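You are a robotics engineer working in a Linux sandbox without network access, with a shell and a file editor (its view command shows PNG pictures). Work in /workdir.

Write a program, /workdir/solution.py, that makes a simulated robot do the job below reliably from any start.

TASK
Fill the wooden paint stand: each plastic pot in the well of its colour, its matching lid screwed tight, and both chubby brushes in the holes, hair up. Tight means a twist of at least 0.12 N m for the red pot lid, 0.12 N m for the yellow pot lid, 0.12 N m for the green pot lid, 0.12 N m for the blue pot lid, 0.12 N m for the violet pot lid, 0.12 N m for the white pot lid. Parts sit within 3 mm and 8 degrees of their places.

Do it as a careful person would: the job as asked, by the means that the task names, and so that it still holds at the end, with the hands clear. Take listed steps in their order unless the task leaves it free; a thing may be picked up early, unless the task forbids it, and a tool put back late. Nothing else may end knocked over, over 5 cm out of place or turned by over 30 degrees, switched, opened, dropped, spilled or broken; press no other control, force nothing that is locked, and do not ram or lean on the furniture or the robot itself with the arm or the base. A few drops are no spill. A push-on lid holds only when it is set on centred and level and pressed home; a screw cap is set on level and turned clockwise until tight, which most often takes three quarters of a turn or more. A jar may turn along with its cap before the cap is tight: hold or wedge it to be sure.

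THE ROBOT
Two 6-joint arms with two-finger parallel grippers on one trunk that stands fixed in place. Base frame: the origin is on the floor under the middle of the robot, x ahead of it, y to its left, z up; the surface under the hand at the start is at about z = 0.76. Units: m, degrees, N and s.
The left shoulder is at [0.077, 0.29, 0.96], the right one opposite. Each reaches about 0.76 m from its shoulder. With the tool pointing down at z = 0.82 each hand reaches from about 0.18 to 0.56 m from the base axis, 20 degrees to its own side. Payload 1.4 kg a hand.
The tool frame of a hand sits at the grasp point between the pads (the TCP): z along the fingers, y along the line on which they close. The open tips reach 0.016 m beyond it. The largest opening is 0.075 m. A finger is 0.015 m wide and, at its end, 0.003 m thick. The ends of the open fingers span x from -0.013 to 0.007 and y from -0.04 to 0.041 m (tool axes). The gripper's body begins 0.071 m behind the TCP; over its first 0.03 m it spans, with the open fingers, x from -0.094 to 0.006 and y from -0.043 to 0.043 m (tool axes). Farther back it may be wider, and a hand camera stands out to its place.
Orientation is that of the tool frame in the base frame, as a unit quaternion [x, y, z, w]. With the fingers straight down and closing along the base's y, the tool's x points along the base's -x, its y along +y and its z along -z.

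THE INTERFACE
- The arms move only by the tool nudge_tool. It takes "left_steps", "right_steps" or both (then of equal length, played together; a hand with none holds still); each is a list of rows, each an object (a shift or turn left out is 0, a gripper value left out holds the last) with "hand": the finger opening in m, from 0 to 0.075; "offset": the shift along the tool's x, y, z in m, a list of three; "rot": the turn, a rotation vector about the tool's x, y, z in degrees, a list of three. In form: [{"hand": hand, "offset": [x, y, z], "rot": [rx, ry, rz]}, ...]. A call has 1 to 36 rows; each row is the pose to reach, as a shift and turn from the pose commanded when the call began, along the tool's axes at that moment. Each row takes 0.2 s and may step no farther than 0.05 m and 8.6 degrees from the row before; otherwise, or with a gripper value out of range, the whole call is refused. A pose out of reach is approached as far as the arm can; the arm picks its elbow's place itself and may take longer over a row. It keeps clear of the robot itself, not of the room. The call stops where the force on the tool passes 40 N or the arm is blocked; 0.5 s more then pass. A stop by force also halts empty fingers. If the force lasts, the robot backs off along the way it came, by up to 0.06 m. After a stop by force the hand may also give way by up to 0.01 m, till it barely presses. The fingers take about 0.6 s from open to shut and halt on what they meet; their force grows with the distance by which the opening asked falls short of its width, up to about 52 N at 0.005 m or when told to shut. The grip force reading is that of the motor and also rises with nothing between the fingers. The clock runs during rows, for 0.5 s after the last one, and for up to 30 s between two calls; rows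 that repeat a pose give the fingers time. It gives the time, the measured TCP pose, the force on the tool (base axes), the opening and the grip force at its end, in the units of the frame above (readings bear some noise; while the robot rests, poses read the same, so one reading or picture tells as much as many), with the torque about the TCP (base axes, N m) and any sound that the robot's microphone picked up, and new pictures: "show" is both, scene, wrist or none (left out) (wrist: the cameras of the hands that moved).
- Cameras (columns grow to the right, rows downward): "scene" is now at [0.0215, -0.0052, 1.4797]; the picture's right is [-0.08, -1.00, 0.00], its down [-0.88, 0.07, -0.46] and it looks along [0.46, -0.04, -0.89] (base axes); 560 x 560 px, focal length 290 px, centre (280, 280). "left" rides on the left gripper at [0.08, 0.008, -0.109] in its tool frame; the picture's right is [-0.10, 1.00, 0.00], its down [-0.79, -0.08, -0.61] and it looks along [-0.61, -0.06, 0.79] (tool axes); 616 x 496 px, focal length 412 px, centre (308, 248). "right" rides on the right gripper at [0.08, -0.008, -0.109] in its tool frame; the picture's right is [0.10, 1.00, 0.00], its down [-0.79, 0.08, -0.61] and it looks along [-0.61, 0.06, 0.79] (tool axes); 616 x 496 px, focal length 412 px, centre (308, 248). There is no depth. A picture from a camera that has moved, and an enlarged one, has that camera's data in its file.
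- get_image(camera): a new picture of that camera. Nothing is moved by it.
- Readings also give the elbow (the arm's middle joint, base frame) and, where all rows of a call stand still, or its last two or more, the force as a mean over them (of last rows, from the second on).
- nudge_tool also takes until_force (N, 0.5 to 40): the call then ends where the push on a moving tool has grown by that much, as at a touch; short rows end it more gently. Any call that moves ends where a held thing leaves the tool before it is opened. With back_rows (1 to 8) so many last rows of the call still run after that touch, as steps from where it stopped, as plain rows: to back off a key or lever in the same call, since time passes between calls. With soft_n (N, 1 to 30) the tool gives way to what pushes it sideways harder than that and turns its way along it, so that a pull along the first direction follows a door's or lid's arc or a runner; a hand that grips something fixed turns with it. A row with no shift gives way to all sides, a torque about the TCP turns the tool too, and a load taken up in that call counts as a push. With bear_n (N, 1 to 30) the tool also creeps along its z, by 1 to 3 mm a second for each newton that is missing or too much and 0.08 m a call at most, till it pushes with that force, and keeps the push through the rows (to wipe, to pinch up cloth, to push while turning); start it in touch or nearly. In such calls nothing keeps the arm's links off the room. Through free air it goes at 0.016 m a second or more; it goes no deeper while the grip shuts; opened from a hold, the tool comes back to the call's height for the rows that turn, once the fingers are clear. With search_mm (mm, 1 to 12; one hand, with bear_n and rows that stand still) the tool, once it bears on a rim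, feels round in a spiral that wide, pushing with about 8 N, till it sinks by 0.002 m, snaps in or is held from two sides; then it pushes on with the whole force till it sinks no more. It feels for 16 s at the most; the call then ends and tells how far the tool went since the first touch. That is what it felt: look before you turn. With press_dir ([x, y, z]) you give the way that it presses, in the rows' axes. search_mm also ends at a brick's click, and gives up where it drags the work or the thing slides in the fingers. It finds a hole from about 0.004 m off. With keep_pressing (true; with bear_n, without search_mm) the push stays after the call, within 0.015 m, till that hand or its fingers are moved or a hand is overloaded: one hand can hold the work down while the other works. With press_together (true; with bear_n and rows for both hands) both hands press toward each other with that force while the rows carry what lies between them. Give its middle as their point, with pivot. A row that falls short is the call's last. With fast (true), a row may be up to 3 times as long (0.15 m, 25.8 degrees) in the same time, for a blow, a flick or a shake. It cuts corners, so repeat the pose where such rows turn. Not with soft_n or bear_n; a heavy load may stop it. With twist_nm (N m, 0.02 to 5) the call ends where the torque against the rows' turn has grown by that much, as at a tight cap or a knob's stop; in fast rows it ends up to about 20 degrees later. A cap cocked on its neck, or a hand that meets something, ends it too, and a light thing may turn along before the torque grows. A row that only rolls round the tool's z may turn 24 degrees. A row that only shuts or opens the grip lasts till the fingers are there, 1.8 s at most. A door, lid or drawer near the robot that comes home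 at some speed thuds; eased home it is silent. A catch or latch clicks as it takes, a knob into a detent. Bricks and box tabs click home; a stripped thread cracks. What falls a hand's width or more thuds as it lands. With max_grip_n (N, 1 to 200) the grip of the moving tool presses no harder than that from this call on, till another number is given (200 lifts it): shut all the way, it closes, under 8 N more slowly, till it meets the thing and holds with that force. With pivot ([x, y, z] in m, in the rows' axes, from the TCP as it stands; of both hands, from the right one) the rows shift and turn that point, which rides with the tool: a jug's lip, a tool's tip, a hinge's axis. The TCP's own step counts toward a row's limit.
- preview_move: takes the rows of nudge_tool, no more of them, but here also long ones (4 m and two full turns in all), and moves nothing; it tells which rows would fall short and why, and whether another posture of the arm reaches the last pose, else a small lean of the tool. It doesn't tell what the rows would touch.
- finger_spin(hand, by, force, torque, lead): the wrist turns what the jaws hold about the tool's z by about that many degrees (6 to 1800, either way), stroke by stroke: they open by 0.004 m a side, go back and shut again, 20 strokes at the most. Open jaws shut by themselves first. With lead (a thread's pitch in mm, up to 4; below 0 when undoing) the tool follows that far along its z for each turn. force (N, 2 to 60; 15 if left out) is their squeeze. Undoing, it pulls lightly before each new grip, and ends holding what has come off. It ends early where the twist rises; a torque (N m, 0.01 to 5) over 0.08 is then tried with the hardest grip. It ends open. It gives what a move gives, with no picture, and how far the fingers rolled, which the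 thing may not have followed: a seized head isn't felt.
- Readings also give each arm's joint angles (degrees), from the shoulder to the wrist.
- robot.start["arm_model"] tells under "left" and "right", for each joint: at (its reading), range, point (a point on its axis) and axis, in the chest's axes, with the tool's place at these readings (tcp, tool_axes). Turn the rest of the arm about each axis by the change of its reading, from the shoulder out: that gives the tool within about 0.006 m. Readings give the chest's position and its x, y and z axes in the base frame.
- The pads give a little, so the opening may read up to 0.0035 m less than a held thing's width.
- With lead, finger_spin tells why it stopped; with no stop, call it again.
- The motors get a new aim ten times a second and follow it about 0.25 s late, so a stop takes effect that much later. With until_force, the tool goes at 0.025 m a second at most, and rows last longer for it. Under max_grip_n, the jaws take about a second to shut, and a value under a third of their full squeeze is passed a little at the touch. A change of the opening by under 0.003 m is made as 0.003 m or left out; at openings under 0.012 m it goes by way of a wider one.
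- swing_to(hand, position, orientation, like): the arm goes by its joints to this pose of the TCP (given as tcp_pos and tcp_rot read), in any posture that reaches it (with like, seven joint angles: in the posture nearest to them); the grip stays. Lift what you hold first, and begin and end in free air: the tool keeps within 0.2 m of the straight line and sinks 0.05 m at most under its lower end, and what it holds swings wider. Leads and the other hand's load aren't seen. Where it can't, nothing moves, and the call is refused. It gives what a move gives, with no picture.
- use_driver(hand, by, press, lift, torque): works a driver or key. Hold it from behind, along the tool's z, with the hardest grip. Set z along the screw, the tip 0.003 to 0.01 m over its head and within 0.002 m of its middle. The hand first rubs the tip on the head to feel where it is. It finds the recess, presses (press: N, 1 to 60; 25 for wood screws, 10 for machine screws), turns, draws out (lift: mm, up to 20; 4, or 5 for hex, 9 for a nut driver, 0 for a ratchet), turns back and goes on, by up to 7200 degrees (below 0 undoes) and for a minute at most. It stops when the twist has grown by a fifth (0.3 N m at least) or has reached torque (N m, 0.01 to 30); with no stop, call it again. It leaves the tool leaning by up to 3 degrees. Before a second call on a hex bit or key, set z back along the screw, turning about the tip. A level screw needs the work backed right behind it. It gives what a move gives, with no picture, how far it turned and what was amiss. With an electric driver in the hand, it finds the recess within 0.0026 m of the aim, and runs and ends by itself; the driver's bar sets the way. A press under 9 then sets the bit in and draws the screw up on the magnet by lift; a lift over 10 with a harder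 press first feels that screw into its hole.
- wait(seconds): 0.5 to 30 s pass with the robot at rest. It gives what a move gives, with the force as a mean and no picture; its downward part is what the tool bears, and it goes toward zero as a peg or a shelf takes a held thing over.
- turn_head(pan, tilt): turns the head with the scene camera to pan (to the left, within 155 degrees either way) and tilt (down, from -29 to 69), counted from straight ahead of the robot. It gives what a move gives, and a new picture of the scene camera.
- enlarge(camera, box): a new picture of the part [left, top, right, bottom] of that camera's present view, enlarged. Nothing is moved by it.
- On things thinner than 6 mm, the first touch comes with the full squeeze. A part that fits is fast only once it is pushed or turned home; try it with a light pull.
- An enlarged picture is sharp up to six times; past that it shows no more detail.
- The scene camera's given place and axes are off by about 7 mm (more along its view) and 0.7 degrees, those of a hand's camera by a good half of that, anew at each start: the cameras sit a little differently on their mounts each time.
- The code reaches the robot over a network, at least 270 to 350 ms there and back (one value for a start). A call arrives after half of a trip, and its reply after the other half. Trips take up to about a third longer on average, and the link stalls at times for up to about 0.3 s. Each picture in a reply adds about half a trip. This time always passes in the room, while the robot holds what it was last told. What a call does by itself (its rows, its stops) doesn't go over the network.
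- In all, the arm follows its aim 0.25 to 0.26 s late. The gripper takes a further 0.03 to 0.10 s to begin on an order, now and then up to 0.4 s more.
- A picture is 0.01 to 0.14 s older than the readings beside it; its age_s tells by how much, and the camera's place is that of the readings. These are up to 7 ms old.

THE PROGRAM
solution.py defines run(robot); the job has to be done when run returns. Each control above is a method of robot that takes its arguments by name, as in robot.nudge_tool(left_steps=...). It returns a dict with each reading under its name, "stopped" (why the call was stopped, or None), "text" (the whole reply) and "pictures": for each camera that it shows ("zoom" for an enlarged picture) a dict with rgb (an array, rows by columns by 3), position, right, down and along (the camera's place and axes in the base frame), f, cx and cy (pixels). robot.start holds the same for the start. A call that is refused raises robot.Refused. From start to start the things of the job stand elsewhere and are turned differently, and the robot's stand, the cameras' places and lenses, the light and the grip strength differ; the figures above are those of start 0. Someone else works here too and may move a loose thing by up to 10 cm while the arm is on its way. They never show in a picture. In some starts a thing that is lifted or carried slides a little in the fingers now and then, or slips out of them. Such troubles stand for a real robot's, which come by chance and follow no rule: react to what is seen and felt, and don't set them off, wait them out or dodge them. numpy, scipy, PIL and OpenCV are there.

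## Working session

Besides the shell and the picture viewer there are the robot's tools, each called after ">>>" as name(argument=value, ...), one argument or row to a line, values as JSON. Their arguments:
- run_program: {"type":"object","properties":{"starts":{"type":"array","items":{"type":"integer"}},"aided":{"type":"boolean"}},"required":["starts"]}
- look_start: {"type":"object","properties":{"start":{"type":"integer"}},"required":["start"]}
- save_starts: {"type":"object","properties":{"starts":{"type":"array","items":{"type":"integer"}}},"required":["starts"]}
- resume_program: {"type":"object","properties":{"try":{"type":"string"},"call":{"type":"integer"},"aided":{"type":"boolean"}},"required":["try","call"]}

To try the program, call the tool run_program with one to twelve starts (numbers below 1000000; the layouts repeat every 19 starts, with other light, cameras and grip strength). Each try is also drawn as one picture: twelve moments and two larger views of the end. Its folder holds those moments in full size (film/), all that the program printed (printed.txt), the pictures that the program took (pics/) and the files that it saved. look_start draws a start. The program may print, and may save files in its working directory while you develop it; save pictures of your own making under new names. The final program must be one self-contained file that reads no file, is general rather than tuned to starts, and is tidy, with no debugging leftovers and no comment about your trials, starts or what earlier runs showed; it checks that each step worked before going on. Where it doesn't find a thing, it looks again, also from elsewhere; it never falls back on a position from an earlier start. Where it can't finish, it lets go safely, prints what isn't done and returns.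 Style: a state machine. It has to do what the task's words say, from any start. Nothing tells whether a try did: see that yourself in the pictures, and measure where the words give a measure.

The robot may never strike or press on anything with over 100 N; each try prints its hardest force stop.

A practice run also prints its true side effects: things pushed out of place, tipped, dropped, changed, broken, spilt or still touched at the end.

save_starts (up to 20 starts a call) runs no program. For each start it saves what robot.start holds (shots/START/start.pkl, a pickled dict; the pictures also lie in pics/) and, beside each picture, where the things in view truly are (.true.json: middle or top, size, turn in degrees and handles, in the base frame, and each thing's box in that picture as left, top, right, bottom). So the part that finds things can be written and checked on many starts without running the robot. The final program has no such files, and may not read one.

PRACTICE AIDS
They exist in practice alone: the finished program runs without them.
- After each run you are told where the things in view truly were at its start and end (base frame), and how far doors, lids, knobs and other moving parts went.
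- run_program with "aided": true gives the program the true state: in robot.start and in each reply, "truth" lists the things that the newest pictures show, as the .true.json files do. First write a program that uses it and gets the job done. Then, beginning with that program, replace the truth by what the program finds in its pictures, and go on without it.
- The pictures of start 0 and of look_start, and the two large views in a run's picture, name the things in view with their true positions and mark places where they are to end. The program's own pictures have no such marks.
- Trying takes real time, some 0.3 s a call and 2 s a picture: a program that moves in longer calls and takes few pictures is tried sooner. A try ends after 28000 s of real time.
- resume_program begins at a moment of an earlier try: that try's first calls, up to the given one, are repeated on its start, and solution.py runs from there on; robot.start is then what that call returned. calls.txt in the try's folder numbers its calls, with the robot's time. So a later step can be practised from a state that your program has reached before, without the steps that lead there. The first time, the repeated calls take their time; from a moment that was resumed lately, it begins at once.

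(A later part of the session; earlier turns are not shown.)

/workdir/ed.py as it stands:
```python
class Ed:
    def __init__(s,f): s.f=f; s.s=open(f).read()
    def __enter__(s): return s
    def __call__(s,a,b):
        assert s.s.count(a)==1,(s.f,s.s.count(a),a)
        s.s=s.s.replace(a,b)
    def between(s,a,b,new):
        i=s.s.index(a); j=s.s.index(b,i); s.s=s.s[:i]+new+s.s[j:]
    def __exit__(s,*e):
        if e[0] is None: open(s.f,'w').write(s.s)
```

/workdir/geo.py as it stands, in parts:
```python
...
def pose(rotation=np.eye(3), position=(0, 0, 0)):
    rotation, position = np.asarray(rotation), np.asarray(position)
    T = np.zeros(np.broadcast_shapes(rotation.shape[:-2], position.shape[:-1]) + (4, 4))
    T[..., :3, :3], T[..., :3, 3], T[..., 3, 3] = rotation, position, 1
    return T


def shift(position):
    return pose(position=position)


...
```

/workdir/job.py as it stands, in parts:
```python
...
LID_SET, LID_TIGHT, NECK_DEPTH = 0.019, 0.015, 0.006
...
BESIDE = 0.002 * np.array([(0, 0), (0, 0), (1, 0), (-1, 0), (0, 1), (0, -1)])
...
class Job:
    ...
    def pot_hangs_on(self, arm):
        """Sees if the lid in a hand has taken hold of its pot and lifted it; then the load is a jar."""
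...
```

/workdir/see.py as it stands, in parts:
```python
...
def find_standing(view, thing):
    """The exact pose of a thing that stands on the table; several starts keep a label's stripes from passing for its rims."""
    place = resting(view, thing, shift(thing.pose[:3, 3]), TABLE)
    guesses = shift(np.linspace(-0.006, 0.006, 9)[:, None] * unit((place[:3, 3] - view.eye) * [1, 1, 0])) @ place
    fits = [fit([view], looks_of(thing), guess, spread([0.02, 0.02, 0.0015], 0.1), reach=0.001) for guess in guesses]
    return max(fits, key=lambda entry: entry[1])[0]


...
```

```bash
cd /workdir && cat see.py | sed -n 1,522p | head -c 29000
```

```text
from hand import *

# ---------------------------------------------------------------- pictures

HUES = {'red': (358, 13, 24), 'green': (136, 30, 46), 'blue': (223, 10, 17), 'violet': (265, 15, 25)}
WOOD = np.array([0.725, 0.61, 0.433])


class View:
    """A picture with its camera's true pose."""

    def __init__(self, picture, camera, in_front=(), gains=1):
        self.rgb = picture['rgb'] * np.float32(gains / 255)
        self.camera, self.focal = camera, picture['f']
        self.centre = np.array([picture['cx'], picture['cy']]) - 0.5
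        self.hsv = cv2.split(cv2.cvtColor(cv2.GaussianBlur(self.rgb, (0, 0), 0.8), cv2.COLOR_RGB2HSV))
        self.maps = {}
        self.open = np.zeros(self.rgb.shape[:2], np.float32)
        self.open[2:-2, 2:-2] = 1
        self.hide(in_front)

    def hide(self, parts):
        for corners in parts:
            cv2.fillConvexPoly(self.open, cv2.convexHull(self.pixels(corners).round().astype(np.int32)), 0)

    def behind(self, things):
        """A copy without what some things hide."""
        view = copy(self)
        view.open = self.open.copy()
        view.hide(apply(thing.pose, thing.outline() * 1.12) for thing in things)
        return view

    def of(self, thing, others):
        """A copy without what is hidden by those of the others that are nearer than a thing."""
        away = norm((thing.pose - self.camera)[:2, 3])
        return self.behind(other for other in others if norm((other.pose - self.camera)[:2, 3]) < away)

    @property
    def eye(self):
        return self.camera[:3, 3]

    def pixels(self, points):
        p = apply(inv(self.camera), points)
        return p[..., :2] / np.maximum(p[..., 2:], 0.005) * self.focal + self.centre

    def rays(self, pixels):
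        flat = (pixels - self.centre) / self.focal
        return np.concatenate([flat, np.ones_like(flat[..., :1])], -1) @ self.camera[:3, :3].T

    def scale(self, point):
        """Pixels to a metre at a point."""
        return self.focal / max(apply(inv(self.camera), point)[2], 0.02)

    def at_height(self, points, height):
        """The points, moved along their lines of sight to a height."""
        return self.eye + (points - self.eye) * ((height - self.eye[2]) / (points[..., 2] - self.eye[2]))[..., None]

    def sample(self, image, pixels):
        pixels = pixels.astype(np.float32)
        return cv2.remap(image, pixels[..., 0], pixels[..., 1], cv2.INTER_LINEAR)

    def like(self, paint):
        """For each pixel, 0 to 1: how much it looks like a paint, or like two joined by |, mostly the first."""
        if paint not in self.maps:
            hue, saturation, value = self.hsv

            def near(middle, inner, outer):
                return ramp(np.abs((hue - middle + 180) % 360 - 180), outer, inner)

            if '|' in paint:
                mostly, partly = paint.split('|')
                found = np.maximum(self.like(mostly), 0.8 * self.like(partly))
            elif paint == 'white':
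                found = ramp(saturation - 0.15 * near(196, 14, 24), 0.32, 0.17) * ramp(value, 0.18, 0.3)
            elif paint == 'metal':
                found = ramp(saturation, 0.34, 0.22) * ramp(value, 0.1, 0.18)
            elif paint == 'yellow':
                found = near(51, 11, 17) * ramp(saturation, 0.55, 0.68) * ramp(value, 0.15, 0.25)
            elif paint == 'wood':
                found = near(35, 12, 20) * ramp(saturation, 0.18, 0.26) * ramp(saturation, 0.72, 0.62) * ramp(value, 0.1, 0.2)
            elif paint == 'table':
                found = near(196, 8, 14) * ramp(saturation, 0.5, 0.7)
            else:
                found = near(*HUES[paint]) * ramp(saturation, 0.25, 0.42) * ramp(value, 0.04, 0.09)
            self.maps[paint] = found.astype(np.float32)
        return self.maps[paint]


class Camera:
    def __init__(self, robot, name):
        self.robot, self.name, self.first = robot, name, robot.start['pictures'][name]
        self.gains = np.ones(3)

    def balance(self, view, stand):
        """Takes out the colour cast that a view shows on the stand's wood, unless that is no wood at all."""
        pixels = view.pixels(apply(stand, np.vstack([circle(0.03) + [*well, 0] for well in WELLS.values()])))
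        gains = self.gains * WOOD / (np.median(view.sample(view.rgb, pixels[None])[0], 0) + 1e-3)
        if gains.max() < min(1.6 * gains.min(), 2):
            self.gains = gains

    def shows(self, place, in_front, points):
        """For each point, 0 to 1: whether a picture from a pose would show it."""
        view = View(self.first, place, in_front)
        return view.sample(view.open, view.pixels(points).reshape(-1, points.shape[-2], 2)).reshape(points.shape[:-1])

    def view(self, place, around=None, in_front=()):
        """A new picture from this true pose, enlarged around some points if any are given."""
        if around is None:
            return View(self.robot.get_image(camera=self.name)['pictures'][self.name], place, in_front, self.gains)
        pixels, size = View(self.first, place).pixels(around), np.array(self.first['rgb'].shape[1::-1])
        half = np.clip(np.ptp(pixels, axis=0) / size, 0.15, 1).max() * size / 2
        middle = np.clip((pixels.min(0) + pixels.max(0)) / 2, half, size - half)
        frame = np.r_[middle - half, middle + half].round().astype(int).tolist()
        return View(self.robot.enlarge(camera=self.name, box=frame)['pictures']['zoom'], place, in_front, self.gains)


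def contrast(a, b, clear=0.06):
    """0 to 1: how clearly two colours differ."""
    step = norm(a - b) / (norm(a + b) / 2 + 0.2)
    return step**2 / (step**2 + clear**2)


# ---------------------------------------------------------------- what things look like


class StandLooks:
    """The top of the stand: coloured rings and dark holes in wood. Face 0 is the background."""

    SPAN = 0.3
    MIDDLES = np.array([(*place, 0) for place in (*WELLS.values(), *HOLES)])
    RADII = np.array([0.025] * len(WELLS) + [0.00675] * len(HOLES))
    FACES = np.r_[2 + np.arange(len(WELLS)), 0, 0]
    paints = [None, 'wood', *WELLS]

    def faces_met(self, eye, rays):
        met = eye - rays * eye[2] / rays[..., 2:]
        gaps = norm(met[..., None, :] - self.MIDDLES) - self.RADII
        return np.where(gaps.min(-1) < 0, self.FACES[gaps.argmin(-1)], (np.abs(met[..., :2]) < STAND_HALF).all(-1))

    def contour(self, eye):
        rims = [circle(radius) + middle for radius, middle in zip(self.RADII, self.MIDDLES)]
        corners = np.array([[1, 1, 0], [-1, 1, 0], [-1, -1, 0], [1, -1, 0]]) * np.r_[STAND_HALF, 0]
        sides = np.roll(corners, 1, 0) - corners
        edges = corners + np.linspace(0.04, 0.96, 24)[:, None, None] * sides
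        return np.vstack([*rims, *edges]), np.vstack([np.cross(Z, circle(1))] * len(rims) + [unit(sides)] * len(edges))


class RoundLooks:
    """Stacked cylinders as (low, high, radius in mm, paint), each with a side and an end face. Face 0 is the background."""

    SPAN = 0.018

    def __init__(self, parts):
        self.low, self.high, self.radius = np.array([part[:3] for part in parts]).T / 1000
        self.paints = [None, *(part[3] for part in parts for _ in range(2))]

    def cast(self, eye, rays):
        """How far along each ray the thing is met, and the face there."""
        o, d = eye[..., None, :], rays[..., None, :]
        a, b = (d[..., :2] ** 2).sum(-1) + 1e-15, (o[..., :2] * d[..., :2]).sum(-1)
        square = b * b - a * ((o[..., :2] ** 2).sum(-1) - self.radius**2)
        root = np.sqrt(np.maximum(square, 0))
        to_low, to_high = ((z - o[..., 2]) / (d[..., 2] + 1e-15) for z in (self.low, self.high))
        side, end = (-b - root) / a, np.minimum(to_low, to_high)
        met = np.maximum(side, end)
        met = np.where((square > 0) & (met < np.minimum((root - b) / a, np.maximum(to_low, to_high))), met, np.inf)
        part, met = met.argmin(-1), met.min(-1)
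        at_end = np.take_along_axis(end > side, part[..., None], -1)[..., 0]
        return met, np.where(np.isfinite(met), 1 + 2 * part + at_end, 0)

    def faces_met(self, eye, rays):
        return self.cast(eye, rays)[1]

    def contour(self, eye):
        """Points and directions of the rims and flanks that can be seen."""
        points, directions = [], []
        for low, high, radius in zip(self.low, self.high, self.radius):
            for z in sorted({round(low, 4), round(high, 4)}):
                points.append(circle(radius, z, int(radius / 0.0003)))
                directions.append(unit(np.cross(Z, points[-1])))
            for sign in (1, -1):
                a = np.arctan2(eye[1], eye[0]) + sign * np.arccos(radius / max(radius, norm(eye[:2])))
                points.append(radius * np.array([np.cos(a), np.sin(a), 0]) + np.arange(low + 0.0008, high, 0.0015)[:, None] * Z)
                directions.append(0 * points[-1] + Z)
        points, directions = np.vstack(points), np.vstack(directions)
        seen = self.cast(eye, points - eye)[0] > 1 - 0.0006 / norm(eye)
        return points[seen], directions[seen]


def looks_of(thing):
    colour = thing.colour
    label = [] if colour == 'white' else [(-14.3, 4.6, 17.91, f'{colour}|white')]
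    body = [(-19, -17.3, 16.4, 'white'), (-17.3, 6.8, 17.9, 'white'), *label]
    return RoundLooks({
        'pot': body + [(6.8, 17.3, 15.9, 'white'), (17.29, 17.31, 14.3, colour)],
        'jar': body + [(6.8, 9.2, 15.9, 'white'), (9.2, 20.7, 18.15, colour)],
        'lid': [(-6, 5.6, 18.1, colour)],
        'brush': [(-78, -76.5, 5, 'wood'), (-76.5, 28, 5.9, 'wood'), (28, 53.5, 5.5, 'metal'), (53.5, 68, 5.2, 'wood')],
    }[thing.kind])


# ---------------------------------------------------------------- fitting looks to pictures


def spread(shifts, degrees):
    return np.r_[np.broadcast_to(shifts, 3), np.radians(np.broadcast_to(degrees, 3))]


def find_edges(view, looks, place, reach, grain):
    """Contour points, the edges found across them, their normals, merits and weights; the reach counts in grains."""
    eye = apply(inv(place), view.eye)
    points, directions = looks.contour(eye)
    pixels = view.pixels(apply(place, points))
    normals = unit(view.pixels(apply(place, points + 1e-4 * directions)) - pixels)[:, ::-1] * [1, -1]

    def across(image, offsets):
        return view.sample(image, pixels[:, None] + grain * normals[:, None] * offsets[..., None])

    before, after = (looks.faces_met(eye, view.rays(pixels + k * grain * normals) @ place[:3, :3]) for k in (-1.5, 1.5))
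    keep = (before != after) & (across(view.open, np.array([-4, 0, 4])).min(1) > 0.9)
    points, pixels, normals, before, after = (a[keep] for a in (points, pixels, normals, before, after))
    if not keep.any():
        return points, pixels, normals, np.zeros(0), np.zeros(0)
    steps, each = np.arange(-reach - 2, reach + 2.5), np.arange(len(points))
    likes = np.array([across(view.like(paint or looks.paints[1]), steps) for paint in looks.paints])
    first, second = likes[before, each], likes[after, each]
    first, second = (np.where(face[:, None] > 0, 0.2 + 0.8 * own, 1 - 0.6 * other)
                     for face, own, other in ((before, first, second), (after, second, first)))
    colours = across(view.rgb, steps)
    merit = first[:, :-4] * second[:, 4:] * contrast(colours[:, 3:-1], colours[:, 1:-3])
    weight = np.array([0.3 if looks.paints[a] == looks.paints[b] else 1 for a, b in zip(before, after)])
    best = (merit * (1 - 0.4 * (steps[2:-2] / (reach + 1)) ** 2)).argmax(1)
    offset, fine = steps[2:-2][best], np.arange(-2, 2.1, 0.5)
    for _ in range(2):
        slope = (np.diff(across(view.rgb, offset[:, None] + fine), axis=1) ** 2).sum(2) + 1e-9
        offset = offset + slope @ (fine[1:] - 0.25) / slope.sum(1)
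    return points, pixels + grain * normals * offset[:, None], normals, merit[each, best], weight


def fit(views, looks, guess, leeway, axes=np.eye(3), reach=0.003):
    """Moves a pose onto the edges in some views, with a leeway along and about the given axes.

    Each view may show the thing a little larger or smaller, and those after the first also a little shifted.
    Gives the pose, the share of the contour that lies on edges and the number of points that do.
    """
    centre, frame = guess[:3, 3], pose(axes, guess[:3, 3])
    scales = [view.scale(centre) for view in views]
    grains = [max(1, 0.00022 * scale) for scale in scales]
    sights = [along(centre - view.eye, centre)[:3, :3] for view in views]
    for i, view in enumerate(views):
        leeway = np.r_[leeway, [0.001 if i else 1e-6] * 2, norm(centre - view.eye) * (0.6 / scales[i] + 0.00005) / looks.SPAN]
    x, nudges = np.zeros(len(leeway)), 1e-6 * np.eye(len(leeway) + 1, len(leeway), -1)

    def placed(x):
        return frame @ twist(x) @ inv(frame) @ guess

    def shown(x, i):
        return shift(x[..., 6 + 3 * i:9 + 3 * i] @ sights[i].T) @ placed(x)

    for steps in np.geomspace(np.clip(reach * scales[0] / grains[0], 3, 18), 2, 5).round():
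        found = [find_edges(view, looks, shown(x, i), steps, grains[i]) for i, view in enumerate(views)]
        merits, shares = (np.concatenate([edges[k] for edges in found]) for k in (3, 4))
        for _ in range(3):
            misses = np.hstack([((views[i].pixels(apply(shown(x + nudges, i), points)) - edges) * normals).sum(-1) / grains[i]
                                for i, (points, edges, normals, *_) in enumerate(found)])
            slopes = (misses[1:] - misses[0]) * 1e6
            weights = shares * merits / (1 + (misses[0] / (steps / 3)) ** 2) / (steps / 2) ** 2
            curvature = slopes * weights @ slopes.T + np.diag(leeway**-2.0)
            x = x - np.linalg.solve(curvature, slopes @ (weights * misses[0]) + x / leeway**2)
    support = shares * ramp(merits, 0.05, 0.3) * ramp(np.abs(misses[0]), 2.2, 0.8)
    owner = np.concatenate([np.full(len(edges[0]), i) for i, edges in enumerate(found)])
    share = np.mean([support[owner == i].sum() / max(shares[owner == i].sum(), 24) for i in range(len(views))])
    return placed(x), share, support.sum()


def match_round(view, looks, centre, axes, span):
    """For each axis: the best pose within a span across the line of sight, and how well its paints agree."""
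    cell, half = 0.0016, 20
    count = int(span / cell)
    steps = np.arange(-half - count, half + count + 1) * cell
    grid = apply(along(centre - view.eye, centre), np.stack(np.meshgrid(steps, steps, [0]), -1)[:, :, 0])
    middle, inner = slice(count, len(steps) - count), slice(half, len(steps) - half)
    places = along(axes, centre)
    met = looks.faces_met(apply(inv(places), view.eye)[:, None, None], (grid[middle, middle] - view.eye) @ places[:, None, :3, :3])
    pixels = view.pixels(grid)
    seen = view.sample(view.open, pixels)

    def total(regions, image):
        windows = sliding_window_view(image, met.shape[1:]).reshape(-1, met[0].size)
        return regions.reshape(len(axes), -1).astype(np.float32) @ windows.T

    paints = sorted(set(looks.paints[1:]))
    likes = [view.sample(view.like(paint), pixels) * seen for paint in paints]
    regions = [np.array([own == paint for own in looks.paints])[met] for paint in paints]
    areas = np.array([total(region, seen) for region in regions]) + 1e-3
    shares = np.array([total(region, like) for region, like in zip(regions, likes)]) / areas
    around = maximum_filter(met > 0, (1, 5, 5)) & (met == 0)
    spill = total(around, np.max([like * (0.4 if paint == 'white' and len(paints) > 1 else 1)
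                                  for paint, like in zip(paints, likes) if '|' not in paint], 0)) / (total(around, seen) + 1e-3)
    shown = areas.sum(0) / (met > 0).sum((1, 2))[:, None]
    colours = view.sample(view.rgb, pixels)
    steps = np.maximum(*(contrast(np.roll(colours, 1, k), np.roll(colours, -1, k), 0.1) for k in (0, 1)))
    border = maximum_filter(met > 0, (1, 3, 3)) & maximum_filter(met == 0, (1, 3, 3))
    edges = total(border, steps * seen) / (total(border, seen) + 1e-3)
    painted = (shares * areas**0.7).sum(0) / (areas**0.7).sum(0) - 0.4 * spill
    merits = painted * (0.3 + 0.7 * ramp(edges, 0.1, 0.8)) * ramp(shown, 0.2, 0.6)
    return along(axes, grid[inner, inner].reshape(-1, 3)[merits.argmax(1)]), merits.max(1)


def match_brush(view, places):
    """For each pose: how well a wooden handle with a metal ferrule stands out there."""
    spine = apply(places, np.r_[-0.075, np.linspace(-0.072, 0.024, 13), np.linspace(0.032, 0.05, 4)][:, None] * Z)
    side = unit(np.cross(places[:, None, :3, 2], spine - view.eye))
    side[:, 0] = places[:, :3, 2]

    def at(image, offset):
        return view.sample(image, view.pixels(spine + offset * side))

    flanks = [contrast(at(view.rgb, 0.003 * sign), at(view.rgb, 0.008 * sign)) for sign in (1, -1)]
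    flanks[0][:, 0] = 1
    seen = at(view.open, 0)

    def stands_out(paint, part, least):
        gains = (at(view.like(paint), 0) * np.minimum(*flanks) - 0.3) * seen
        return 0.3 + gains[:, part].sum(1) / np.maximum(seen[:, part].sum(1), least)

    return np.sqrt(np.maximum(stands_out('wood', slice(14), 5) * stands_out('metal', slice(14, 18), 2), 0))


def agreement(view, thing, places):
    """For each pose: how well the thing's paints agree with a view."""
    if thing.kind == 'brush':
        return match_brush(view, places)
    return np.hstack([match_round(view, looks_of(thing), place[:3, 3], place[None, :3, 2], 0.002)[1] for place in places])


def close_fit(views, thing, guess, leeway, **options):
    """A thing's pose close to a guess, and its merit by edges and paints."""
    place, support, _ = fit(views, looks_of(thing), guess, leeway, **options)
    return place, (support + np.mean([agreement(view, thing, place[None]) for view in views])) / 2


def best_fit(views, thing, places, merits, odds, leeway, axes=np.eye(3), count=4):
    """Fits the most promising of some poses; gives the best pose and its merit.

    A pose ranks higher the more of the pictures it explains and the better its odds are.
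    """
    radius, low, high = SIZES[thing.kind]

    def rank(places, merits, views):
        slants = np.radians([angle(places[..., :3, 2], view.eye - places[..., :3, 3]) for view in views])
        areas = np.pi * radius * np.abs(np.cos(slants)) + 2 * (high - low) * np.sin(slants)
        return (merits + odds(places) - 0.2) * areas.mean(0) ** 0.5

    found, ranks = [], rank(places, merits, views[:1])
    while len(found) < count and ranks.max() > 0:
        guess = places[ranks.argmax()]
        ranks[(angle(places[:, :3, 2], guess[:3, 2]) < 12) & (norm(places[:, :3, 3] - guess[:3, 3]) < 0.005)] = 0
        if len(views) > 1:
            depths = np.linspace(-0.015, 0.015, 11)
            deeper = shift(depths[:, None] * unit(guess[:3, 3] - views[0].eye)) @ guess
            guess = deeper[(agreement(views[1], thing, deeper) - 5 * np.abs(depths)).argmax()]
        found.append(close_fit(views, thing, guess, leeway, axes=axes))
    return max(found, key=lambda entry: rank(*entry, views), default=(None, 0))


# ---------------------------------------------------------------- finding things


def spot_stand(view, near, span, yaws):
    """The stand's rough pose, by its rings, within a span of a pose."""
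    cell = 0.003
    steps = np.arange(-span - 0.12, span + 0.12, cell)
    grid = np.stack(np.meshgrid(steps, steps, [0], indexing='ij'), -1)[:, :, 0]
    pixels = view.pixels(apply(near, grid))
    radii = norm(np.stack(np.mgrid[-11:12, -11:12], -1)) * cell
    ring, around = ((np.abs(radii - r) < 0.0035).astype(np.float32) for r in (0.0215, 0.03))
    kernel = ring / ring.sum() - around / around.sum()
    rings = [cv2.filter2D(view.sample(view.like(colour), pixels), -1, kernel) for colour in WELLS]
    votes = np.array([sum(np.roll(found, -np.round(middle[:2] / cell).astype(int), (0, 1))
                          for found, middle in zip(rings, apply(spin(float(yaw)), StandLooks.MIDDLES))) for yaw in yaws])
    k, i, j = np.unravel_index(votes.argmax(), votes.shape)
    return near @ shift(grid[i, j]) @ spin(float(yaws[k]))


def find_stand(view, near, span, leeway):
    """The stand's pose as a view shows it: close to a pose or else within a span of it; None if it is not seen."""
    for wide in (False, True):
        place = spot_stand(view, near, span, range(-24, 25, 4)) if wide else near
        for reach in (0.004, 0.002):
            place, support, count = fit([view], StandLooks(), place, leeway, reach=reach)
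        if support > 0.52 and count > 20:
            return place


def seeds(view, thing, low, high):
    """Where the thing may be in a level rectangle: the middles of patches of its colour, or of its ferrule."""
    paint, width, count = ('metal', 0.012, 20) if thing.kind == 'brush' else (thing.colour, 0.03, 5)
    cell = 0.002
    grid = np.stack(np.meshgrid(np.arange(low[0], high[0], cell), np.arange(low[1], high[1], cell), [0.785]), -1)[:, :, 0]
    pixels = view.pixels(grid)
    found = view.sample(view.like(paint) * view.open, pixels)
    strength = np.subtract(*(cv2.GaussianBlur(found, (0, 0), k * width / cell) for k in (0.3, 0.9)))
    peaks = (strength == maximum_filter(strength, int(1.2 * width / cell))) & (strength > 0.08)
    return grid[peaks][np.argsort(-strength[peaks])[:count]]


def resting(view, thing, places, floor):
    """Poses, moved along the line of sight till the thing rests on a floor."""
    depth = places[..., 2, 3] - apply(places, thing.outline())[..., 2].min(-1)
    return pose(places[..., :3, :3], view.at_height(places[..., :3, 3], floor + depth))


def askew(places):
    """Degrees from standing or lying."""
    return np.abs((angle(places[..., :3, 2], Z) + 45) % 90 - 45)


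def find_on(views, thing, points, floor, known=None):
    """The pose and merit of a thing that rests on a floor near some points of the first view, or as it is known to."""
    view = views[0]
    if thing.kind == 'brush':
        nudges = shift(np.array([(0, y, z - FERRULE) for y in (-0.002, 0, 0.002) for z in (-0.004, 0, 0.004)]))
        lying = spin(np.arange(0, 360, 2.0)[:, None]) @ spin(90.0, Y) @ nudges
        places = (shift(view.at_height(np.array(points), floor + thing.radius))[:, None, None] @ lying).reshape(-1, 4, 4)
        merits, turns = match_brush(view, places), [1.5, 1.5, 10]
    else:
        axes = directions([0, 14, 27], 14) if thing.kind == 'lid' else directions([0, 20, 90, 160, 180], 15)
        places, merits = match_round(view, looks_of(thing), view.at_height(points[0], floor + SIZES[thing.kind][2]), axes, 0.02)
        places, turns = resting(view, thing, places, floor), 9

    def odds(places):
        doubt = 0.05 * ramp(askew(places), 5, 12) + 0.1 * (places[..., 2, 2] < -0.5)
        if known is not None:
            moved = (places - known)[..., :3, 3]
            doubt = doubt + 0.05 * ramp(angle(places[..., :3, 2], known[:3, 2]), 10, 40) + 0.05 * ramp(norm(moved), 0.004, 0.016)
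            if thing.kind == 'brush' and len(views) > 1:
                doubt = doubt + 0.2 * ramp(np.abs(moved @ known[:3, 2]), 0.006, 0.012)
        return -doubt

    if known is not None:
        places, merits = np.r_[[known], places], np.r_[2, merits]
    return best_fit(views, thing, places, merits, odds, spread([0.005, 0.005, 0.002 * len(views) ** 2], turns), count=5)


def seat(view, thing, place, floor):
    """A pose from a single view, made to rest on a floor, and upright if it nearly is."""
    flat = angle(place[:3, 2], Z) < 7
    place = resting(view, thing, along(Z, place[:3, 3]) if flat else place, floor)
    return fit([view], looks_of(thing), place, spread([0.02, 0.02, 0.0015], 0.1 if flat else [2, 2, 5]), reach=0.0015)[0]


def find_at(view, thing, seed, floor_under, known=None):
    """The pose and merit of a thing that rests near a point of a view from above."""
    place, merit = find_on([view], thing, [seed], floor_under(view, thing, shift(seed)), known)
    if place is None:
        return None, 0
    floor = floor_under(view, thing, place)
    return seat(view, thing, place, floor), merit * ramp(abs(Thing(thing.kind, None, place).bottom() - floor), 0.03, 0.012)


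def find_standing(view, thing):
    """The exact pose of a thing that stands on the table; several starts keep a label's stripes from passing for its rims."""
    place = resting(view, thing, shift(thing.pose[:3, 3]), TABLE)
    guesses = shift(np.linspace(-0.006, 0.006, 9)[:, None] * unit((place[:3, 3] - view.eye) * [1, 1, 0])) @ place
    fits = [fit([view], looks_of(thing), guess, spread([0.02, 0.02, 0.0015], 0.1), reach=0.001) for guess in guesses]
    return max(fits, key=lambda entry: entry[1])[0]


def right_way_up(view, place):
    """A lid's pose, turned over unless the face in view is plain where it is the top and ringed where it is the hollow."""
    side = np.sign(apply(inv(place), view.eye)[2])
    rings = np.array([view.pixels(apply(place, circle(radius, 0.0058 * side))) for radius in np.linspace(0.009, 0.017, 16)])
    light, seen = view.sample(view.hsv[2], rings), view.sample(view.open, rings).min(0)
    hollow = np.median(seen * np.ptp(light, axis=0) / (light.mean(0) + 0.01)) > 0.28
    return place if hollow == (side < 0) else place @ pose(DOWN)


def find_again(views, thing):
    """The pose and merit of a thing that should rest about where it was; a brush may lie on its rests or off them."""
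    if thing.kind != 'brush':
        return find_on(views, thing, [thing.mark], thing.bottom(), thing.pose)
    points = [thing.mark, *seeds(views[0], thing, thing.mark - 0.035, thing.mark + 0.035)[:4]]
    floors = [floor for floor in (ON_RESTS - thing.radius, (BOARD + TABLE) / 2) if abs(floor - thing.bottom()) > 0.007]
    found = [find_on(views, thing, points, floor, thing.pose) for floor in (thing.bottom(), *floors)]
    return max(found, key=lambda entry: entry[1] + 0.1 * (entry is found[0]))


def find_near(views, thing, guess, leeway, hand, fan=93):
    """The pose and merit of a thing that is held close to a pose; it may have turned between the pads by a fan of degrees."""
    axes, pads = hand[:3, :3], hand @ shift(0.01 * Z)
    gripped = apply(inv(guess), pads[:3, 3]) * Z

    def turned(degrees):
        return pads @ spin(degrees, Y) @ inv(pads) @ guess

    def odds(places):
        change = angle(places[..., :3, 2], guess[:3, 2])
        return -0.12 * ramp(change, 0, 24) - 0.05 * ramp(change, 24, 70) - 4 * norm(apply(places, gripped) - apply(guess, gripped))

    if thing.kind == 'brush':
        slides = np.array([a * axes[:, 1] + b * np.cross(axes[:, 1], guess[:3, 2]) + c * guess[:3, 2] for a, b, c in product(
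            np.linspace(-1, 1, 5) * leeway[1], np.linspace(-0.005, 0.005, 5), np.linspace(-0.016, 0.016, 9))])
        places = (shift(slides)[:, None] @ turned(np.arange(-60, 61, 1.5))).reshape(-1, 4, 4)
        merits = np.mean([match_brush(view, places) for view in views], 0)
    else:
        thirds = turned(np.linspace(-fan, fan, 63).reshape(3, -1))
        matches = [match_round(views[0], looks_of(thing), third[:, :3, 3].mean(0), third[:, :3, 2], 0.01) for third in thirds]
        places, merits = map(np.concatenate, zip(*matches))
    return best_fit(views, thing, np.r_[[guess], places], np.r_[2, merits], odds, leeway, axes)


def find_home(views, thing, home):
    """The pose and merit of a thing that should stand in its place in the stand, where it can only lean."""
    foot = home @ shift((SIZES[thing.kind][1] + 0.01) * Z)
    if thing.kind == 'brush':
        for view in views:
            view.hide([apply(foot, np.r_[circle(0.008, -0.012), circle(0.008, HOLE_DEPTH - 0.01)])])
    places = shift(foot[:3, 3]) @ along(directions([0, 2, 4], 2), np.zeros(3)) @ inv(foot) @ home
    best = places[sum(agreement(view, thing, places) for view in views).argmax()]
    fits = [close_fit(views, thing, guess, spread([0.003, 0.003, 0.001], 3), reach=0.002) for guess in (home, best)]
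    return max(fits, key=lambda entry: entry[1])
```

```bash
cd /workdir && python3 - <<'EOF'
from ed import Ed
with Ed('job.py') as e:
    e("""        for beside in BESIDE:
            goal = shift(pot.pose[:3, 3] + LID_SET * Z)
""","""        for beside in BESIDE:
            goal, tried = shift(pot.pose[:3, 3] + LID_SET * Z), self.task in self.covered
            self.covered.add(self.task)
""")
    e("if self.task in self.covered and self.pot_hangs_on(arm):","if tried and self.pot_hangs_on(arm):")
    e("""            pot.pose = find_standing(view, pot)
            self.covered.add(self.task)
""","""            pot.pose = find_standing(view, pot)
""")
    e("(0.001, 0.006, 0.012, 0.02, 0.03)","(0.001, 0.006, 0.012, 0.02, 0.03, 0.05)")
EOF
cat rv.py; cat t85.py; cat dbg.py | head -120; ls runs | tail -30
```

```text
# rv.py RUN n n n ... : show logged views with the last fit drawn
from dv import *
def load(run,want=lambda n:True):
    V={}
    for n,(cam,f,c,op,im,fits) in pickle.load(open(f'runs/{run}'+'/views.pkl','rb')).items():
        if not want(n): continue
        v=View(dict(rgb=cv2.imdecode(im,1)[...,::-1],f=f,cx=c[0]+.5,cy=c[1]+.5),cam); v.open=(cv2.imdecode(op,0)>0).astype(np.float32); v.fits=fits; V[n]=v
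    for c in pickle.load(open(f'runs/{run}'+'/cases.pkl','rb')):
        for n in c[1]:
            if c[5][0] is not None and n in V: V[n].fits.append((c[3][:2],c[5][0],c[5][1]))
    return V
def show(v,fits=None,w=420,text=''):
    im=(v.rgb[...,::-1]*255).astype(np.uint8).copy(); k=w/im.shape[1]; im=cv2.resize(im,None,fx=k,fy=k,interpolation=cv2.INTER_AREA)
    op=cv2.resize(v.open,im.shape[1::-1]); im[(op>0.05)&(op<.95)]=(0,255,0)
    for of,P,s in (v.fits[-1:] if fits is None else fits):
        looks=StandLooks() if of=='stand' else looks_of(Thing(*of,None))
        for p in ((v.pixels(apply(P,looks.contour(apply(inv(P),v.eye))[0]))+.5)*k-.5).round().astype(int):
            if 0<=p[0]<im.shape[1] and 0<=p[1]<im.shape[0]: im[p[1]:p[1]+2,p[0]:p[0]+2]=(0,255,255)
        text+=' %.2f'%s
    out=np.zeros((int(w*496/616)+1,w,3),np.uint8) if v.rgb.shape[0]!=v.rgb.shape[1] else np.zeros((w,w,3),np.uint8); out[:im.shape[0]]=im[:out.shape[0]]
    return label(out,text)
if __name__=='__main__':
    rs=[tuple(map(int,(a+'-'+a).split('-')[:2])) for a in sys.argv[2:]]
    V=load(sys.argv[1],lambda n:any(lo<=n<=hi for lo,hi in rs)); ns=[]
    for a in sys.argv[2:]:
        lo,hi=map(int,(a+'-'+a).split('-')[:2]); ns+=[n for n in V if lo<=n<=hi]
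    w=420 if len(ns)<=9 else 320
    ims=[show(V[n],w=w,text=str(n)) for n in ns]; h=max(i.shape[0] for i in ims)
    sheet([np.pad(i,((0,h-i.shape[0]),(0,0),(0,0))) for i in ims],min(len(ims),3 if len(ns)<=9 else 4))
from dv import *
import re
ims=[]
for r in '184 186 188 189 191 195'.split():
    d='runs/065_start'+r
    log=open(d+'/log.txt').read().split('\n')
    for i,l in enumerate(log):
        if l.startswith('trouble') and 'brush' in l and 'not found' not in l:
            j=max(k for k in range(i) if re.match(r'#\d+ ',log[k])); n=int(re.match(r'#(\d+)',log[j])[1])
            D=pickle.load(open(glob.glob(d+'/state_%04d_%s.pkl'%(n,log[j].split()[1]))[0],'rb')); st=D['table']['stand']
            k,c,p=D['table']['things'][D['task']]
            if p is not None: q=inv(st)@p; print(r,n,(p[:3,3]*1e3).round(),'rel',(q[:3,3]*1e3).round(),'axis',q[:3,2],l[9:40])
    V=pickle.load(open(d+'/views.pkl','rb')); 
    n=max(int(m[1]) for l in log if (m:=re.match(r'#(\d+) survey',l))); k=min(k for k in V if k>n)
    im=cv2.imdecode(V[k][4],1); s=520/im.shape[1]; im=cv2.resize(im,None,fx=s,fy=s); o=np.zeros((420,520,3),np.uint8); o[:im.shape[0]]=im[:420]; ims.append(label(o,r))
sheet(ims,3)
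from job import *
# ---- development harness (never part of the final program)
import pickle,time,os,glob,traceback
np.set_printoptions(precision=1,suppress=True,linewidth=170)
RESUME=PRE=None; FORCE=24
import builtins
LOG=[]
def print(*a):
    LOG.append(' '.join(str(x) for x in a)); open('log.txt','a').write(LOG[-1]+'\n')
class Proxy:
    def __init__(s,robot,n=0): s.r=robot; s.n=n; s.start=robot.start; s.Refused=robot.Refused; s.truth={}; s.note(robot.start)
    def note(s,r):
        for t in r.get('truth',[]) or []:
            s.truth[t['name']+(str(t['centre']) if 'chubby' in t['name'] else '')]=dict(t,n=s.n)
    def __getattr__(s,k):
        f=getattr(s.r,k)
        def call(**kw):
            s.n+=1; r=f(**kw); s.note(r); s.last=r
            odd=[l for l in r['text'].split('\n') if l.strip() and not l.startswith(('time:','left_','right_','chest','head pan','left joints allow','right joints allow'))]
            odd=[l for l in odd if not l.startswith('stops so far')]
            if odd and k not in('enlarge','get_image','turn_head'): print('  #%d SAYS'%s.n,k,' | '.join(odd)[:400])
            return r
        return call
def truth_of(P,th,kind=None):
    kind=kind or th.kind; name={'pot':'%s paint pot','jar':'%s paint pot','lid':'%s pot lid','brush':'%s paintbrush'}[kind]%th.colour
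    c=[t for k,t in P.truth.items() if t['name']==name and t['n']>=P.n-1]
    return min(c,key=lambda t:norm(np.array(t['centre'])-th.pose[:3,3])) if c else None
def cmp(J,th):
    t=truth_of(J.robot,th)
    return 'm%.2f '%JOB[1]+('' if t is None else 'err %s tilt %.0f/%d'%((th.pose[:3,3]-t['centre']-J.off)*1e3,angle(th.pose[:3,2],Z),t['tilt']))
def wrap(name,after):
    f=getattr(Job,name)
    def g(J,*a,**k):
        r=f(J,*a,**k); after(J,r,*a); return r
    g.__name__=name; setattr(Job,name,g)
def gd(arm):
    g=arm.grip; return 'grip %s lean %.0f/%.1f w %.1f'%(g[:3,3]*1e3,np.degrees(np.arctan2(g[0,2],-g[2,2])),np.degrees(g[1,2]),arm.opening*1e3)
wrap('find_resting',lambda J,r,views,th:print('  #%d rest'%J.robot.n,th,len(views),'' if r else 'WEAK',th.pose[:3,3]*1e3,cmp(J,th)))
wrap('pot_hangs_on',lambda J,r,arm:print('  #%d HANGS'%J.robot.n,r,'%.2f'%max(LASTFIT[-9:])))
LASTFIT=[0]
wrap('find_held',lambda J,r,views,h,l:print('  #%d held'%J.robot.n,h.side,h.load,len(views),'' if r else 'WEAK','moved',(inv(h.tool)@h.load.pose-h.grip)[:3,3]*1e3,'%.1f deg'%angle(h.load.pose[:3,2],h.load_pose[:3,2]),cmp(J,h.load)))
wrap('take',lambda J,r,arm,th,*a:print('  #%d take'%J.robot.n,arm.side,th,r and gd(arm)))
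wrap('anchor',lambda J,r,v:print('  #%d anchor FAILED'%J.robot.n) if r is None else print('  #%d anchor'%J.robot.n,(apply(r,J.table.stand[:3,3])-J.table.stand[:3,3])*1e3,np.degrees(untwist(r)[3:])))
wrap('insert',lambda J,r,arm,goal,d,n:print('  #%d INSERT'%J.robot.n,arm.side,arm.load,r,'h %.1f'%((GRIPZ[0]-goal[2,3])*1e3),(arm.load_pose-goal)[:3,3]*1e3,'tilt %.1f'%angle(arm.load_pose[:3,2],Z),gd(arm),'lands',PECKS.pop('n',0),'beside',n*1e3))
PECKS=Counter()

wrap('set_down',lambda J,r,arm,goal:print('  #%d down'%J.robot.n,arm.side,goal[:3,3]*1e3))
_view=Camera.view
def view(c,*a,**k):
    v=_view(c,*a,**k); v.n=c.robot.n
    VIEWS[v.n]=(v.camera.copy(),v.focal,v.centre,cv2.imencode('.png',(v.open*255).astype(np.uint8))[1],cv2.imencode('.jpg',(v.rgb[...,::-1]*255).round().clip(0,255).astype(np.uint8),[1,97,cv2.IMWRITE_JPEG_SAMPLING_FACTOR,cv2.IMWRITE_JPEG_SAMPLING_FACTOR_444])[1],[])
    return v
Camera.view=view
_fit=fit
def fit(views,looks,guess,*a,**k):
    r=_fit(views,looks,guess,*a,**k); LASTFIT.append(r[1])
    for v in views:
        if hasattr(v,'n'): VIEWS[v.n][5].append((getattr(looks,'of','stand'),r[0],r[1]))
    return r
CASES=[]
def log_case(name):
    f=globals()[name]
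    def g(views,thing,*a):
        r=f(views,thing,*a); t=thing.pose is not None and truth_of(JOB[0].robot,thing)
        CASES.append((name,[v.n for v in views],[v.camera for v in views],(thing.kind,thing.colour,thing.pose),a,r,t and (np.array(t['centre'])+JOB[0].off,t['tilt']))); JOB[1]=r[1]; return r
    globals()[name]=g
JOB=[None,0]; log_case('find_again'); log_case('find_near')
_looks_of=looks_of
def looks_of(th):
    l=_looks_of(th); l.of=(th.kind,th.colour); return l
VIEWS={}
def snapshot(J,state):
    r=J.robot
    def pid(o):
        return 'robot' if o is r else None
    with open('state_%04d_%s.pkl'%(r.n,state.__name__),'wb') as f:
        arms=[{k:v for k,v in vars(a).items() if k not in('robot','model','load','readings','other')}|{'errors':a.model.errors,'mount':a.model.nominal_mount,'load':J.table.things().index(a.load) if a.load and a.load in J.table.things() else None} for a in J.arms]
        T=J.table; th=T.things() if T else []
        pickle.dump(dict(state=state.__name__,n=r.n,arms=arms,off=J.off,readings={k:v for k,v in J.arms[0].readings.items() if k not in('pictures','truth')},
          firsts={k:c.first for k,c in J.cameras.items()},gains={k:c.gains for k,c in J.cameras.items()},widths=J.widths,head=J.head,task=J.task if not isinstance(J.task,Thing) else th.index(J.task),
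          table=T and dict(bench=T.bench,stand=T.stand,things=[(t.kind,t.colour,t.pose) for t in th]),
          cal=[a.side for a in J.calibrated],done=[th.index(t) for t in J.done],covered=J.covered,tight=J.tight),f)
def restore(robot,file):
    D=pickle.load(open(file,'rb')); P=Proxy(robot,D['n']); P.start=dict(D['readings'],pictures=D['firsts'])
    J=Job(P); T=J.table=Table(D['table']['bench']); T.stand=D['table']['stand']; th=[Thing(*t) for t in D['table']['things']]
    T.paints={c:[t for t in th if t.colour==c] for c in WELLS}; T.brushes=[t for t in th if t.kind=='brush']
    for a,d in zip(J.arms,D['arms']):
        a.model.errors,a.model.nominal_mount=d.pop('errors'),d.pop('mount'); l=d.pop('load'); vars(a).update(d); a.load=None if l is None else th[l]
    J.off,J.head,J.covered,J.tight=D['off'],D['head'],D['covered'],D['tight']; J.task=th[D['task']] if isinstance(D['task'],int) else D['task']
    [T.note(b,b.pose) for b in T.brushes if not any(a.load is b for a in J.arms)]
    J.widths=D.get('widths',{'pot':[.0345],'lid':[.0356]})
    for k,g in D.get('gains',{}).items(): J.cameras[k].gains=g
    J.calibrated={a for a in J.arms if a.side in D['cal']}; J.done={th[i]:.6 if th[i].kind=='jar' else .45 for i in D['done']}
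    return J,getattr(J,D['state'])
def run(robot):
    if RESUME: J,state=restore(robot,glob.glob(RESUME)[0])
    else: J=Job(Proxy(robot)); J.off=np.zeros(3); state=J.set_up
    JOB[0]=J
    JOB[0]=J; t0=time.time(); names=('set_up survey calibrate choose stage_pot set_lid screw_lid tighten_lid seat_jar plant_brush recover put_aside seek inspect_jar inspect_brush').split()
    for name in names:
        if not hasattr(Job,name): continue
        def make(f,name):
            def g(J):
                if name!='choose': snapshot(J,g); print('#%d %s %s t=%.0f real=%.0f'%(J.robot.n,name,J.task or '',J.arms[0].readings['time'],time.time()-t0))
                r=f(J)
                if name=='set_up':
                    t=J.robot.truth.get('paint stand'); s=J.table.stand[:3,3]
                    J.off=s-np.r_[t['centre'][:2] if t else (round((s[0]-.365)/.05)*.05+.365,round(s[1]/.05)*.05),.788]; print('  stand',s*1e3,'off',J.off*1e3)
                if name=='survey': print('  lost',[str(t) for t in J.table.things() if t.pose is None])
                if STOP and STOP(J,name): return None
                return r
            g.__name__=name; return g
        setattr(Job,name,make(getattr(Job,name),name))
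    try: J.run(getattr(J,(PRE and PRE(J) or state).__name__))
    except Exception: print(traceback.format_exc())
    finally:
        pickle.dump(VIEWS,open('views.pkl','wb')); pickle.dump(CASES,open('cases.pkl','wb'))
        print('glides',len(GL),np.percentile(GL or [0],[50,90,99,100])*1e3); print('END #%d t=%.0f real=%.0f done %d troubles %d'%(J.robot.n,J.arms[0].readings['time'],time.time()-t0,len(J.done),sum(J.troubles.values())))
        builtins.print('\n'.join([l[:110] if 'Traceback' not in l else l[-500:] for l in LOG if l.startswith(('only','trouble','Traceback','END'))][-6:]))
STOP=None
062_start2007
062_start2008
062_start2009
062_start2010
062_start2011
063_start2011
063_start2012
063_start2013
063_start2014
063_start2015
063_start2016
063_start2017
063_start2018
063_start2019
063_start2020
063_start2021
063_start2022
064_start2019
065_start184
065_start185
065_start186
065_start187
065_start188
065_start189
065_start190
065_start191
065_start192
065_start193
065_start194
065_start195
```

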